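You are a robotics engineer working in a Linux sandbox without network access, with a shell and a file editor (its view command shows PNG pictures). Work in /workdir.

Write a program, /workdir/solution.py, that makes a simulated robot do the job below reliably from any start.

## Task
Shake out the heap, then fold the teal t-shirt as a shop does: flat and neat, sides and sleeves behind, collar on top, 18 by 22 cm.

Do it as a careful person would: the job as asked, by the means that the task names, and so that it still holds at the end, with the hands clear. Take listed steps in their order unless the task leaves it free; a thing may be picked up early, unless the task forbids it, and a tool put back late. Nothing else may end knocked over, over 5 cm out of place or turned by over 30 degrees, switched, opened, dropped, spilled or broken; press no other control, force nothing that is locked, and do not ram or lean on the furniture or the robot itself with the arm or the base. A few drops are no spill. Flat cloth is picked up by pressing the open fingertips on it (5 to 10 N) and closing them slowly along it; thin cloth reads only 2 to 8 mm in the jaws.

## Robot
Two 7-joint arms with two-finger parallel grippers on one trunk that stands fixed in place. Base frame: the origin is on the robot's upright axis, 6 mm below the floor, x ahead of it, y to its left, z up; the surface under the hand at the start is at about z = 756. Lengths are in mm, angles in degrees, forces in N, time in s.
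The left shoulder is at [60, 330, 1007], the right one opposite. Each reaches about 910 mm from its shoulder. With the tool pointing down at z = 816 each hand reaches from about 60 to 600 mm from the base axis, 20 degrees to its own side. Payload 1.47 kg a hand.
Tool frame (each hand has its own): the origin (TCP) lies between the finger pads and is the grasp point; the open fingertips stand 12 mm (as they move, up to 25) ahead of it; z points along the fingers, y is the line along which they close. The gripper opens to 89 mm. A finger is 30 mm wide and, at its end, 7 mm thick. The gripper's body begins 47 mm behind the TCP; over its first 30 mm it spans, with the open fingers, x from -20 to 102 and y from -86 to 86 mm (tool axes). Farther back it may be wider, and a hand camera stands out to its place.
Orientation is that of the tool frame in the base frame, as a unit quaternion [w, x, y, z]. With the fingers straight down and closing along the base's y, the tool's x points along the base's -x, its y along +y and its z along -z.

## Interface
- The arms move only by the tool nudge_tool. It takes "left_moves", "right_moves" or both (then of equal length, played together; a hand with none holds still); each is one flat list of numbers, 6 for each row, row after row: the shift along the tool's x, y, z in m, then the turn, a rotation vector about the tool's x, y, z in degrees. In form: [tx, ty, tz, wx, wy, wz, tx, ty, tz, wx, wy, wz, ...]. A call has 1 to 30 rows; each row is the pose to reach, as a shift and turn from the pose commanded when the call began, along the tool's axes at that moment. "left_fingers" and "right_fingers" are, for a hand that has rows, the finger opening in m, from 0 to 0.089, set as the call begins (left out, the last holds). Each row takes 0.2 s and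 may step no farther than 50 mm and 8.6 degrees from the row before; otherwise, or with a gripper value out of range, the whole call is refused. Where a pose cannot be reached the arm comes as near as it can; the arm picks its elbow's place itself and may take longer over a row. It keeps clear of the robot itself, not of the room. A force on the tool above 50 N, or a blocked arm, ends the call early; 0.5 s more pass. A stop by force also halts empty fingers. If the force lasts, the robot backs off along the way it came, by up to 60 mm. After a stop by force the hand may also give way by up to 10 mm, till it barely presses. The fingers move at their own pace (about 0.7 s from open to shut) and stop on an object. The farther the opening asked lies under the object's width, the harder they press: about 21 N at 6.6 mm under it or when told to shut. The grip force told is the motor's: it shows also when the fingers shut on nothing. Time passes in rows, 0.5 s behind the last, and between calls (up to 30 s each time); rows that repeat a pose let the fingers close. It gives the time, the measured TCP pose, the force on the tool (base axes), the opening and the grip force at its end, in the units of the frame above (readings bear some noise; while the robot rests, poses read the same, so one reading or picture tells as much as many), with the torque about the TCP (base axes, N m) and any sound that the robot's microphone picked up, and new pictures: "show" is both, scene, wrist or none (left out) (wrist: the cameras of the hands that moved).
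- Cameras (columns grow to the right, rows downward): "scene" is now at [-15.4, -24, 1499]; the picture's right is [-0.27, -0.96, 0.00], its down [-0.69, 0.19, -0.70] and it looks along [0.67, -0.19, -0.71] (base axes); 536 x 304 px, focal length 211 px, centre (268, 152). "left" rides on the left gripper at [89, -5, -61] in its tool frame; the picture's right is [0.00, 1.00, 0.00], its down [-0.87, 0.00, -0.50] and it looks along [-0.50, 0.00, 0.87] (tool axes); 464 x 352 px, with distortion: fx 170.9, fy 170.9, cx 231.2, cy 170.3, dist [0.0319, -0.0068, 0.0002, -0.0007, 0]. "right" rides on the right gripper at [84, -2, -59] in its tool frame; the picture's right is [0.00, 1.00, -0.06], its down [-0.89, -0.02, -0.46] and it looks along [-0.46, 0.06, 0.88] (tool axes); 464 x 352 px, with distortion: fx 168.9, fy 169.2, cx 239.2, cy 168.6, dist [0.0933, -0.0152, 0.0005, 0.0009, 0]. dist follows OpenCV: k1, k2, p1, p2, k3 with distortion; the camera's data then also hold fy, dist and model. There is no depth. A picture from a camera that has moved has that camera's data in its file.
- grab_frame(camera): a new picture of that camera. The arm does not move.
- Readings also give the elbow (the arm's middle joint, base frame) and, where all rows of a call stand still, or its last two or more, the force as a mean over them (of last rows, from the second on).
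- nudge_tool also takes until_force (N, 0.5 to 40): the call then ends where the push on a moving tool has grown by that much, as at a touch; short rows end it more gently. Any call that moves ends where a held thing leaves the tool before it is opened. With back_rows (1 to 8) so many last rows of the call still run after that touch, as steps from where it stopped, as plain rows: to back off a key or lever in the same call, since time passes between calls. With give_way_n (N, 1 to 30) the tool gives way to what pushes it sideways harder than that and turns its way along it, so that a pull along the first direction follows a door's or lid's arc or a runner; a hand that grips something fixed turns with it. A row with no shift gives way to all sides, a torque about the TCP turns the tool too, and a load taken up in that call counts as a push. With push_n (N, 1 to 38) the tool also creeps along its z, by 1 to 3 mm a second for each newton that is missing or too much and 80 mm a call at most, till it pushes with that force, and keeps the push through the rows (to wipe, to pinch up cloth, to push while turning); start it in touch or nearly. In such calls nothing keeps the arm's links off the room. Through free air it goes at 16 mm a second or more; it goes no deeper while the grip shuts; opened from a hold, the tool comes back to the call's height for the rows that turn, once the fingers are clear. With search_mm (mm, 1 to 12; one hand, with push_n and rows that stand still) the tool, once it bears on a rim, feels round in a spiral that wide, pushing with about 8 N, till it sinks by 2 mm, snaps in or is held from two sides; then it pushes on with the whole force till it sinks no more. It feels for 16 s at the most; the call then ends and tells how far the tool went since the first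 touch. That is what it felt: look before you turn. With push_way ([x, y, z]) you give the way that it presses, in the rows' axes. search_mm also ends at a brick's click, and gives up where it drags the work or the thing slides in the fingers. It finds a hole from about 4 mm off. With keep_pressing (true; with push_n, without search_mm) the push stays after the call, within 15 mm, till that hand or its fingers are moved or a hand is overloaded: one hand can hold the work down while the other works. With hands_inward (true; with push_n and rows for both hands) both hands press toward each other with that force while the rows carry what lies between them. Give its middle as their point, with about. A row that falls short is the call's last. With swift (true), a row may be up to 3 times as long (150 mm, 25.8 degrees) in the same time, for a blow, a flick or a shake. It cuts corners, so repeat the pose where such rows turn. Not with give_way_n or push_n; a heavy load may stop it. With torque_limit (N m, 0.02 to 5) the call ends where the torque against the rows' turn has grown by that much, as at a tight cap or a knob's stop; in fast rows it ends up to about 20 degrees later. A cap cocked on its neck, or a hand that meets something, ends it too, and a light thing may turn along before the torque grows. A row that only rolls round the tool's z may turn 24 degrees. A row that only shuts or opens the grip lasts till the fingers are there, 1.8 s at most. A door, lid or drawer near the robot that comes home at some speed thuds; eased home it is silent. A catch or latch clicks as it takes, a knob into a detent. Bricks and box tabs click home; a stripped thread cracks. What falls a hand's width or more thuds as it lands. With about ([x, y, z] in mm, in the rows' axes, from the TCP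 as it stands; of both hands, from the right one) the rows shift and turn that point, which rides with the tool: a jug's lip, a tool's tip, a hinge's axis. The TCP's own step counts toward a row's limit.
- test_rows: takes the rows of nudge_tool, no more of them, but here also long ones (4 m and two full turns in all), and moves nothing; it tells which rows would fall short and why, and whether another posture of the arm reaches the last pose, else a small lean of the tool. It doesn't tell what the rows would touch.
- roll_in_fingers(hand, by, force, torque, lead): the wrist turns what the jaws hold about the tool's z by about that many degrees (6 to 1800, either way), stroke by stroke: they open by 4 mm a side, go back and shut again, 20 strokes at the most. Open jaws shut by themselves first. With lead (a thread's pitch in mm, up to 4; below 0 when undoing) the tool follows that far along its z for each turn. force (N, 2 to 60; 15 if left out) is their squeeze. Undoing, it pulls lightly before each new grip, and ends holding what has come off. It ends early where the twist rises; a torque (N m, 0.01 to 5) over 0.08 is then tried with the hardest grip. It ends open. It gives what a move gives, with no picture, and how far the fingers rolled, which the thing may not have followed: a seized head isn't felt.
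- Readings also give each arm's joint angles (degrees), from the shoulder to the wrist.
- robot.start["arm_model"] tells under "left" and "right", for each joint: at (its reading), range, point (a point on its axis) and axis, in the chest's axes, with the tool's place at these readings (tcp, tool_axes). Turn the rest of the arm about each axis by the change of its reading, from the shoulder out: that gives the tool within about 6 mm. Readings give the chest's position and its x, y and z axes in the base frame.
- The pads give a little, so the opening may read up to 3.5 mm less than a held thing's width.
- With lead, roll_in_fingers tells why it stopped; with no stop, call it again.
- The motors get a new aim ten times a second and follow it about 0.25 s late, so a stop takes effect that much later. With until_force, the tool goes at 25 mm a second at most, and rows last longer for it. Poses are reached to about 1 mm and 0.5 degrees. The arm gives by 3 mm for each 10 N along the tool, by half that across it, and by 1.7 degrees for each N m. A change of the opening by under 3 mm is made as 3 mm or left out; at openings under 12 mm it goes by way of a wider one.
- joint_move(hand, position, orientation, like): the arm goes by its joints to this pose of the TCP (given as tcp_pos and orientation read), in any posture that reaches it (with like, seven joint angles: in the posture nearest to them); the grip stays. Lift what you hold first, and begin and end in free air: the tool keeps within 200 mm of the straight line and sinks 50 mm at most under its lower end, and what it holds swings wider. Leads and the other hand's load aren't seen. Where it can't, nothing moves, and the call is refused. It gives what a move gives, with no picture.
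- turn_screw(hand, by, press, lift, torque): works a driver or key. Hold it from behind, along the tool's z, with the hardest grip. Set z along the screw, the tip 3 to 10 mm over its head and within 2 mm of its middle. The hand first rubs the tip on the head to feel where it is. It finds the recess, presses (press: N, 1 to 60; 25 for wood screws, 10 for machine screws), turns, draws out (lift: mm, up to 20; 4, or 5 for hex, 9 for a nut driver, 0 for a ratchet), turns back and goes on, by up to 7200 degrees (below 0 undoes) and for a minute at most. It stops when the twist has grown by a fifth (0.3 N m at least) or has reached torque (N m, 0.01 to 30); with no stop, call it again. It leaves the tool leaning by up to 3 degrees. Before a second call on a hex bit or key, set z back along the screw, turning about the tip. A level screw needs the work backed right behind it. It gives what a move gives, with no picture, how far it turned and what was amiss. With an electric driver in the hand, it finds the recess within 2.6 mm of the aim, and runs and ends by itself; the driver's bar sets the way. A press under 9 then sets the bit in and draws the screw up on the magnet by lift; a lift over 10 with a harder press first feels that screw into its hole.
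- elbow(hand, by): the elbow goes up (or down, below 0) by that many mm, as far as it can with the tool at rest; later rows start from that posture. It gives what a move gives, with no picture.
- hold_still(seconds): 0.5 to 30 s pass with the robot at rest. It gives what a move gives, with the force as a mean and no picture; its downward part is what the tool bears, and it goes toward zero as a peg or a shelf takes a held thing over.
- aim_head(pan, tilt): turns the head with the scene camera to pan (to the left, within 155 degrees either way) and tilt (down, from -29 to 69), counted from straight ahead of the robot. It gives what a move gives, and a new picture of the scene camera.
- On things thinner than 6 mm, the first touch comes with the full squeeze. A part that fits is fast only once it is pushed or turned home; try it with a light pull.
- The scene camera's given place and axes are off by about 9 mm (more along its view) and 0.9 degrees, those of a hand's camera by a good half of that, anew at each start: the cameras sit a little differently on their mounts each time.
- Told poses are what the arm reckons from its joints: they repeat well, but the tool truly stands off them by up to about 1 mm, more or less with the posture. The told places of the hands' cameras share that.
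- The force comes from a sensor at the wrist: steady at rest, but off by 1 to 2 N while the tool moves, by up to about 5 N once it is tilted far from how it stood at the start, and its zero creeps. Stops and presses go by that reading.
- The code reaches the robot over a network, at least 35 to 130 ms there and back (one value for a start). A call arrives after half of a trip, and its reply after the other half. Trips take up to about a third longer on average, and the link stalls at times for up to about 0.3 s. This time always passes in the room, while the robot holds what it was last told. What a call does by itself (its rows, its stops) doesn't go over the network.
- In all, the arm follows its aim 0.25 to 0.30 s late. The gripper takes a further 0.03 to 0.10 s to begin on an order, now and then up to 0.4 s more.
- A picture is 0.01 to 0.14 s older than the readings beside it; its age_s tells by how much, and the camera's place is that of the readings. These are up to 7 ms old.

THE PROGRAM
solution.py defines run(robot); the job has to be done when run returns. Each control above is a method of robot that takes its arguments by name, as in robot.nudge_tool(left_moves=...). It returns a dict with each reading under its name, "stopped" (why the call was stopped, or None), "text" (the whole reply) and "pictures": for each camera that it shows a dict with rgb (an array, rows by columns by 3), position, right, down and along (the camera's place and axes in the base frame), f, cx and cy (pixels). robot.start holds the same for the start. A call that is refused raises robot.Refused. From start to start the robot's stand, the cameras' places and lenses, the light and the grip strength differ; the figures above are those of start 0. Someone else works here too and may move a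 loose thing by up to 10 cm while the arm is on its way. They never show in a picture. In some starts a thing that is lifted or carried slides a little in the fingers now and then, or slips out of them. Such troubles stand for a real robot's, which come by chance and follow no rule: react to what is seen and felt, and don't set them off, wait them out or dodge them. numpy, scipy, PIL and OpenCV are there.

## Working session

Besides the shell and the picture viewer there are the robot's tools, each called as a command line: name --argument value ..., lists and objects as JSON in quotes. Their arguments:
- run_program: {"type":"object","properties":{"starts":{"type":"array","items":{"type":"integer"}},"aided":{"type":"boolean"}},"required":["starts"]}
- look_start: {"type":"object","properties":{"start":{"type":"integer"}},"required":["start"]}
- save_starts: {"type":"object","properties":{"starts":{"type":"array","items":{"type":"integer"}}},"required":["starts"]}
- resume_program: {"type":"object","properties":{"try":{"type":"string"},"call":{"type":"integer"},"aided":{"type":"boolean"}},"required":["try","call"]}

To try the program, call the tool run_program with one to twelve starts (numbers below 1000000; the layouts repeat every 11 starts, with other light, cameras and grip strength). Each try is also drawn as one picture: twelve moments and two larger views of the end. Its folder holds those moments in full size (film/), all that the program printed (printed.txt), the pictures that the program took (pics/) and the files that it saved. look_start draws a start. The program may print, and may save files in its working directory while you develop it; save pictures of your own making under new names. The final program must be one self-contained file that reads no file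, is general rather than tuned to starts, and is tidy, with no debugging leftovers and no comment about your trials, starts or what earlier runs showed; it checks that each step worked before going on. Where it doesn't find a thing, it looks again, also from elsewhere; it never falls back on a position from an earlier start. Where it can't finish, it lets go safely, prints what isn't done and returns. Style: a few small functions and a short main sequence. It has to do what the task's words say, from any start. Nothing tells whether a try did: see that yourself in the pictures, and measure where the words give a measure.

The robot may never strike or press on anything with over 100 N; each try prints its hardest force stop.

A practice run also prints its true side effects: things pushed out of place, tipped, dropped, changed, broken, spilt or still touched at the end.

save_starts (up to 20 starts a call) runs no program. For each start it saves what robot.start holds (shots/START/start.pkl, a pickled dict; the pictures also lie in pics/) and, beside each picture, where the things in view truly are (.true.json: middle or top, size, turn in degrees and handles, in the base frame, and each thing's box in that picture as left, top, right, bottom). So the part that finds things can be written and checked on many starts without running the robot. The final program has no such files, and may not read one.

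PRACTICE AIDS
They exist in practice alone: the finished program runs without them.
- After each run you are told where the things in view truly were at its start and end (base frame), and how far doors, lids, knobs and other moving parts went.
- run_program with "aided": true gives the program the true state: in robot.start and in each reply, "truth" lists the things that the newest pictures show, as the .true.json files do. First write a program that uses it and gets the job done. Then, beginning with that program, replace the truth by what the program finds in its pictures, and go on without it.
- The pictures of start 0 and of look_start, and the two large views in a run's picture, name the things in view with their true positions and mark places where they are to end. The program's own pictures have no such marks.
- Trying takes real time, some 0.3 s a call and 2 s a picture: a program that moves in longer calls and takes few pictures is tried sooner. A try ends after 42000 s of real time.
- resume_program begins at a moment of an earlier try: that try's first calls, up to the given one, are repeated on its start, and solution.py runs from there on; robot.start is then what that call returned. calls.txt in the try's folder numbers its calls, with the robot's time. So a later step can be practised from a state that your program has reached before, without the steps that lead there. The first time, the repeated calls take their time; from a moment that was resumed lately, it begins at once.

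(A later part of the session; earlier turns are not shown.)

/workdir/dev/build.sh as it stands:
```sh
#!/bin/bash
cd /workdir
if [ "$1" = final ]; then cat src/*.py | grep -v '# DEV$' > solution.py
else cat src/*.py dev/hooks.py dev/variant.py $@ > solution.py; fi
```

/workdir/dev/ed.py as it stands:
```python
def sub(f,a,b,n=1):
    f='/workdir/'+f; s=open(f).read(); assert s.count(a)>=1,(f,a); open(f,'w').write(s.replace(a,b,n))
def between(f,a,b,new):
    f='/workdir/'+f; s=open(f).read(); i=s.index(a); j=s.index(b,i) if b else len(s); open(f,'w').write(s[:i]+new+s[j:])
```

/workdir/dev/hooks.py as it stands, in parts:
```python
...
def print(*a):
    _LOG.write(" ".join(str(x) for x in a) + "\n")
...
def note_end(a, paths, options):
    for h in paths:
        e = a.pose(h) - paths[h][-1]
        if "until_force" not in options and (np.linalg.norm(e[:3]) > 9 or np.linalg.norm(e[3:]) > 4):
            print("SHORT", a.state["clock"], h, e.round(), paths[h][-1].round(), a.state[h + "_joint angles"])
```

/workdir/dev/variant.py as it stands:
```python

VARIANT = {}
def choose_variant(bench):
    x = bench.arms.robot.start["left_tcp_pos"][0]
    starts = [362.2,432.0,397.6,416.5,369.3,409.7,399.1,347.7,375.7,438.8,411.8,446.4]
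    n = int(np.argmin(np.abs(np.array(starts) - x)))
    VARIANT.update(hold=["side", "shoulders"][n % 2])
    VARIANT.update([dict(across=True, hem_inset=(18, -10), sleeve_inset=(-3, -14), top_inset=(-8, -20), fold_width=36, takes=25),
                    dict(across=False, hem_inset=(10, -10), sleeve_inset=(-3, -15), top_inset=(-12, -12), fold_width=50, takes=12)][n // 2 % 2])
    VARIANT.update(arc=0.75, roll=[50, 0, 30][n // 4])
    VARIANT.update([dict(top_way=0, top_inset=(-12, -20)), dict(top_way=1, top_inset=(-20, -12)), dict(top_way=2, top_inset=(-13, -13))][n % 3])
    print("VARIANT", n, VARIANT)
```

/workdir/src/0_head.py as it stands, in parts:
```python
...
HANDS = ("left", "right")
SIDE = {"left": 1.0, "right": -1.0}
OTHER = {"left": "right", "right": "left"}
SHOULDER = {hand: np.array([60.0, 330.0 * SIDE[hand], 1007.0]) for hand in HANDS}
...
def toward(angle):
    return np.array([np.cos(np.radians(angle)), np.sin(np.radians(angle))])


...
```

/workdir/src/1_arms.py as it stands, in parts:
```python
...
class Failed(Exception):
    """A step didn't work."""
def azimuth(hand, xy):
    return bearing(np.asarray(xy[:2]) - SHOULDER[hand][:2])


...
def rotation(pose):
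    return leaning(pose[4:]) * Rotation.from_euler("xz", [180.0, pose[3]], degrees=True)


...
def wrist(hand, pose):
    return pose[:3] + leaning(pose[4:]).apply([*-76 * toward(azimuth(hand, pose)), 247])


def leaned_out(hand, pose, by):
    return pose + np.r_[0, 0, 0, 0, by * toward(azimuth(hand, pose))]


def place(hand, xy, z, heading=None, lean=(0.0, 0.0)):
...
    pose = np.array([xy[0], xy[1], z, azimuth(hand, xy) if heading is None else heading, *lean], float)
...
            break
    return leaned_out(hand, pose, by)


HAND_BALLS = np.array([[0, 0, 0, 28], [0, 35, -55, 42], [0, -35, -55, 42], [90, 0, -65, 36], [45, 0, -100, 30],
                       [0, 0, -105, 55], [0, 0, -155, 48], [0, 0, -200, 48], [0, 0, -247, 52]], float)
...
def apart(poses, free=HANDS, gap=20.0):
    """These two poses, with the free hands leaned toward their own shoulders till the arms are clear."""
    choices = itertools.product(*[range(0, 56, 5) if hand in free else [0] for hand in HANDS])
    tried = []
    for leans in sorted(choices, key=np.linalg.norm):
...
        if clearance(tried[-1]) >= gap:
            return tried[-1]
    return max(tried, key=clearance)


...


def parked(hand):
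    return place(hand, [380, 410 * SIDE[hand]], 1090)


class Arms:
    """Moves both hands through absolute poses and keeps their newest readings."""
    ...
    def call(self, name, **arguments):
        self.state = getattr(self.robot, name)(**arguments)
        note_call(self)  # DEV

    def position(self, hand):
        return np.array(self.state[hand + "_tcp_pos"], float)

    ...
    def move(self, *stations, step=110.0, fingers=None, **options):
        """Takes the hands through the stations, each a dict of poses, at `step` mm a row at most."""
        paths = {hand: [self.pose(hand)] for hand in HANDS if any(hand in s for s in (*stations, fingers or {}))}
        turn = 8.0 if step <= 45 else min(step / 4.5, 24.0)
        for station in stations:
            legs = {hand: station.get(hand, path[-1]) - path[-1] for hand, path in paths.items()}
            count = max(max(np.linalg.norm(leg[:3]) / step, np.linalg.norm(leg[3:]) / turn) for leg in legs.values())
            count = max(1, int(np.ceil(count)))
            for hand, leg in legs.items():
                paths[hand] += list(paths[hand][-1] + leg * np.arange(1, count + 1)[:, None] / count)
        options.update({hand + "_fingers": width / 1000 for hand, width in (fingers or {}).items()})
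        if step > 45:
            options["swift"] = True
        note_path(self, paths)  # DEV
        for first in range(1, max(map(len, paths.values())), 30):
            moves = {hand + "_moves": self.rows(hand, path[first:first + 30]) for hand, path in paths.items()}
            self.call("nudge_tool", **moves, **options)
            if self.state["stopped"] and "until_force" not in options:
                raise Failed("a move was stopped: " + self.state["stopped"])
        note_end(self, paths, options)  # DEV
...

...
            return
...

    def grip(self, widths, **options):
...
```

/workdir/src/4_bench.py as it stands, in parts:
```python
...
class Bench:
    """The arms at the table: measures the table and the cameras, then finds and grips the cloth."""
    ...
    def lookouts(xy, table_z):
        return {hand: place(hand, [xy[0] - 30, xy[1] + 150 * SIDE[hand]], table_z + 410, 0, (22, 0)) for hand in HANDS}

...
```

View /workdir/dev/m.png

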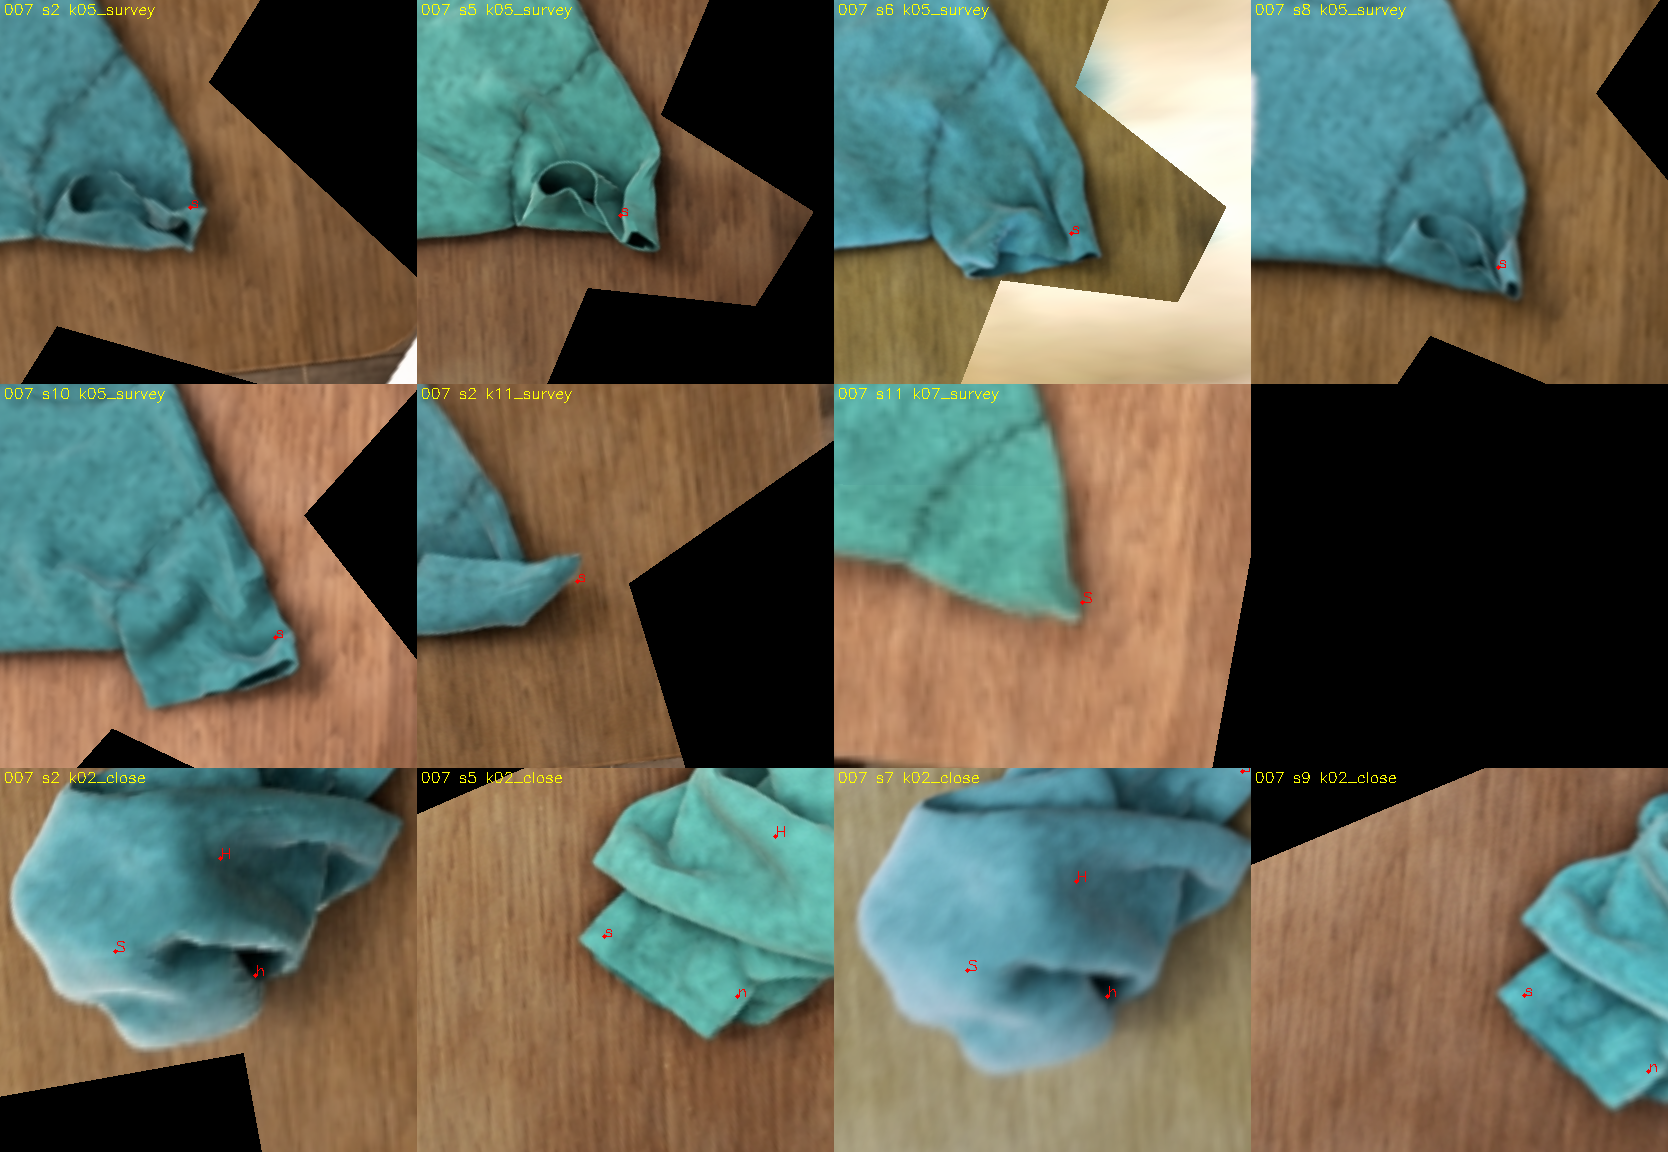

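```bash
cd /workdir
PYTHONPATH=dev python3 - <<'EOF'
from ed import *
between('src/1_arms.py','def place(','HAND_BALLS','''def place(hand, xy, z, heading=None, lean=(0.0, 0.0)):
    """The pose at this point, leaning out or in till the wrist is neither too far from the shoulder nor too near."""
    pose = np.array([xy[0], xy[1], z, azimuth(hand, xy) if heading is None else heading, *lean], float)
    for by in sorted(range(-60, 80, 2), key=abs):
        arm = wrist(hand, leaned_out(hand, pose, by)) - SHOULDER[hand]
        if np.linalg.norm(arm) < 632 and arm[:2] @ toward(azimuth(hand, xy)) > 175:
            break
    return leaned_out(hand, pose, by)


''')
sub('src/1_arms.py','''        tried.append({hand: leaned_out(hand, poses[hand], by) for hand, by in zip(HANDS, leans)})
''','''        leaned = {hand: leaned_out(hand, poses[hand], by) for hand, by in zip(HANDS, leans)}
        tried.append({hand: place(hand, pose, pose[2], pose[3], pose[4:]) for hand, pose in leaned.items()})
''')
sub('src/1_arms.py','''        note_end(self, paths, options)  # DEV
''','''        note_end(self, paths, options)  # DEV
        for hand, path in paths.items():
            if "until_force" not in options and np.linalg.norm(self.position(hand) - path[-1][:3]) > 35:
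                raise Failed(f"the {hand} arm fell short")

    def untangle(self, hand):
        """Brings an empty arm back to its usual posture, if it has drifted far from that."""
        joints = np.array(self.state[hand + "_joint angles"])
        if np.all(np.abs(joints - USUAL_JOINTS) < [105, 80, 105, 52, 75, 85, 180]):
            return
        print("UNTANGLE", hand, joints)  # DEV
        pose = parked(hand)
        self.call("joint_move", hand=hand, position=pose[:3].tolist(),
                  orientation=np.roll(rotation(pose).as_quat(), 1).tolist(), like=USUAL_JOINTS.tolist())
''')
sub('src/1_arms.py','def parked(hand):','''USUAL_JOINTS = np.array([12.0, -31.0, -19.0, 110.0, -10.0, 86.0, 10.0])


def parked(hand):''')
EOF
cat > /tmp/e5.py <<'EOF'

def run(robot):
    arms = Arms(robot)
    class B: pass
    b = B(); b.arms = arms
    J = lambda tag: print(tag, arms.state["clock"], [[round(x) for x in arms.state[h + "_joint angles"]] for h in HANDS], [arms.pose(h).round().tolist() for h in HANDS])
    arms.move({h: parked(h) for h in HANDS}); J("parked")
    def go(*st):
        try: arms.move(*st)
        except Failed as e: print("failed", e)
    raw = lambda h, *p: np.array([p[0], p[1] * SIDE[h], p[2], p[3] * SIDE[h], p[4], p[5] * SIDE[h]], float)
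    go({h: raw(h, 500, 250, 1140, -60, 0, 0) for h in HANDS}, {h: raw(h, 312, 270, 860, -60, 28, -27) for h in HANDS}); J("bad")
    go({h: raw(h, 300, 290, 930, -60, 28, -27) for h in HANDS}, Bench.lookouts([500, 0], 756)); J("look")
    for h in HANDS:
        try: arms.untangle(h)
        except robot.Refused as e: print("refused", e)
    J("untangled")
    for x, y, hd in [(290, 250, -60), (280, 140, -118), (280, 330, 0), (300, -50, 30), (760, 160, 70), (290, 160, 100)]:
        for h in HANDS:
            go({OTHER[h]: parked(OTHER[h])}, {h: place(h, [x, y * SIDE[h]], 1000, hd * SIDE[h])}, {h: place(h, [x, y * SIDE[h]], 900, hd * SIDE[h], (40, 0))})
        J("at")
        go(Bench.lookouts([410, 120], 756)); J("  look")
EOF
dev/build.sh /tmp/e5.py
```

```text
(no output)
```

run_program --starts '[1,5]' --aided true

```text
start 1: the program ran to its end; ended at 59 s after 21 calls; force stops 0; side effects: none; picture: runs/008_start1/film.png
truly, at the start (base frame, mm): teal t-shirt middle [576.0, -271.0, 787.0], its own corners (two of the hem, then the upper outer ends) [[495.0, -270.0, 755.0], [567.0, -265.0, 755.0], [610.0, -376.0, 755.0], [528.0, -190.0, 755.0]], the middle of its top edge [659.0, -303.0, 757.0], 20% lying open
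truly, at the end (base frame, mm): teal t-shirt middle [576.0, -271.0, 787.0], its own corners (two of the hem, then the upper outer ends) [[495.0, -270.0, 755.0], [567.0, -265.0, 755.0], [610.0, -376.0, 755.0], [528.0, -190.0, 755.0]], the middle of its top edge [659.0, -303.0, 757.0], 20% lying open

start 5: the program ran to its end; ended at 63 s after 21 calls; force stops 0; side effects: none; picture: runs/008_start5/film.png
truly, at the start (base frame, mm): teal t-shirt middle [609.0, -190.0, 780.0], its own corners (two of the hem, then the upper outer ends) [[690.0, -179.0, 748.0], [619.0, -195.0, 748.0], [559.0, -92.0, 748.0], [670.0, -263.0, 748.0]], the middle of its top edge [523.0, -172.0, 750.0], 20% lying open
truly, at the end (base frame, mm): teal t-shirt middle [609.0, -190.0, 780.0], its own corners (two of the hem, then the upper outer ends) [[690.0, -179.0, 748.0], [619.0, -195.0, 748.0], [559.0, -92.0, 748.0], [670.0, -263.0, 748.0]], the middle of its top edge [523.0, -172.0, 750.0], 20% lying open
```

```bash
cd /workdir && d=$(ls -d runs/*_start1 | tail -1); echo $d; sed 's/\.0\b//g; s/  */ /g' $d/log.txt | cut -c1-210 | head -40
```

```text
runs/008_start1
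parked 2.4 [[2, -30, -12, 124, -6, 86, 7], [26, -34, -28, 123, -15, 88, 16]] [[380, 410, 1091, 14, 0, -0], [380, -410, 1089, -14, -0, 0]]
 >> 6.5 left hand out of reach, approached as far as the arm can: row 8 (row 8: joint 4 at its end (1 is at the shoulder); short by 21 mm and 2 degrees)
 >> 6.5 right hand out of reach, approached as far as the arm can: row 8 (row 8: joint 4 at its end (1 is at the shoulder); short by 21 mm and 2 degrees)
SHORT 6.5 left [12. 0. 17. -0. -2. 2.] [312. 270. 860. -60. 28. -27.] [34.3, -109.9, -86.8, 181.1, -81.1, 73.7, -24.8]
SHORT 6.5 right [12. 1. 18. 0. -2. -2.] [ 312. -270. 860. 60. 28. 27.] [34.3, -109.6, -86.7, 181.3, -81.1, 73.3, -24.5]
bad 6.5 [[34, -110, -87, 181, -81, 74, -25], [34, -110, -87, 181, -81, 73, -24]] [[324, 270, 877, -60, 26, -25], [324, -269, 878, 60, 26, 25]]
look 8.9 [[67, -24, -29, 110, -26, 74, 42], [66, -23, -29, 110, -25, 74, 42]] [[470, 151, 1165, -0, 22, 0], [470, -150, 1165, -0, 22, -0]]
untangled 8.9 [[67, -24, -29, 110, -26, 74, 42], [66, -23, -29, 110, -25, 74, 42]] [[470, 151, 1165, -0, 22, 0], [470, -150, 1165, -0, 22, -0]]
at 14.9 [[49, -44, -40, 122, -27, 94, 29], [73, -51, -39, 159, -41, 78, 2]] [[379, 408, 1091, 14, 0, 0], [291, -250, 900, 60, 2, -13]]
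 look 17.1 [[54, -46, -21, 123, -27, 86, 36], [75, -19, -18, 108, -25, 79, 60]] [[380, 271, 1166, 0, 18, 1], [379, -29, 1164, 0, 22, -0]]
at 24.3 [[50, -45, -41, 122, -28, 94, 30], [108, -44, -44, 157, -57, 78, -19]] [[379, 410, 1090, 14, 0, -0], [280, -139, 900, 118, 23, -14]]
 look 26 [[56, -46, -22, 123, -27, 87, 36], [96, -22, -33, 107, -32, 83, 66]] [[380, 270, 1166, -0, 18, 1], [380, -30, 1167, -0, 22, -0]]
at 30 [[50, -45, -41, 122, -28, 94, 30], [66, -75, -55, 157, -46, 94, 48]] [[380, 410, 1091, 14, 0, 0], [280, -330, 900, -0, -8, -0]]
 look 32.2 [[56, -46, -22, 123, -27, 87, 36], [100, -24, -36, 106, -34, 84, 66]] [[380, 270, 1166, -0, 18, 1], [381, -32, 1168, 0, 22, 0]]
at 39.5 [[58, -50, -44, 121, -32, 98, 36], [102, -4, -30, 139, -60, 48, 145]] [[379, 410, 1090, 14, 0, -0], [299, 50, 900, -30, 40, -0]]
 look 40.7 [[64, -49, -25, 122, -32, 90, 41], [106, -26, -40, 107, -37, 85, 69]] [[380, 270, 1166, -0, 18, 1], [379, -31, 1165, 0, 22, 0]]
at 48.5 [[56, -49, -44, 121, -31, 97, 34], [150, -52, -120, 93, -90, 41, 139]] [[380, 410, 1090, 14, 0, -0], [760, -161, 899, -70, 40, 0]]
 look 50.9 [[62, -48, -25, 122, -31, 89, 40], [123, -32, -48, 105, -45, 92, 74]] [[380, 270, 1166, 0, 18, 1], [381, -30, 1167, 0, 22, -0]]
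at 57.4 [[55, -47, -43, 121, -30, 96, 33], [61, -34, -8, 161, -35, 58, 176]] [[381, 408, 1091, 14, -0, 0], [290, -160, 899, -100, 20, -15]]
 look 59 [[61, -48, -24, 122, -30, 89, 39], [85, -21, -26, 107, -28, 80, 62]] [[380, 270, 1167, 0, 18, 1], [380, -30, 1168, 0, 22, 0]]
```

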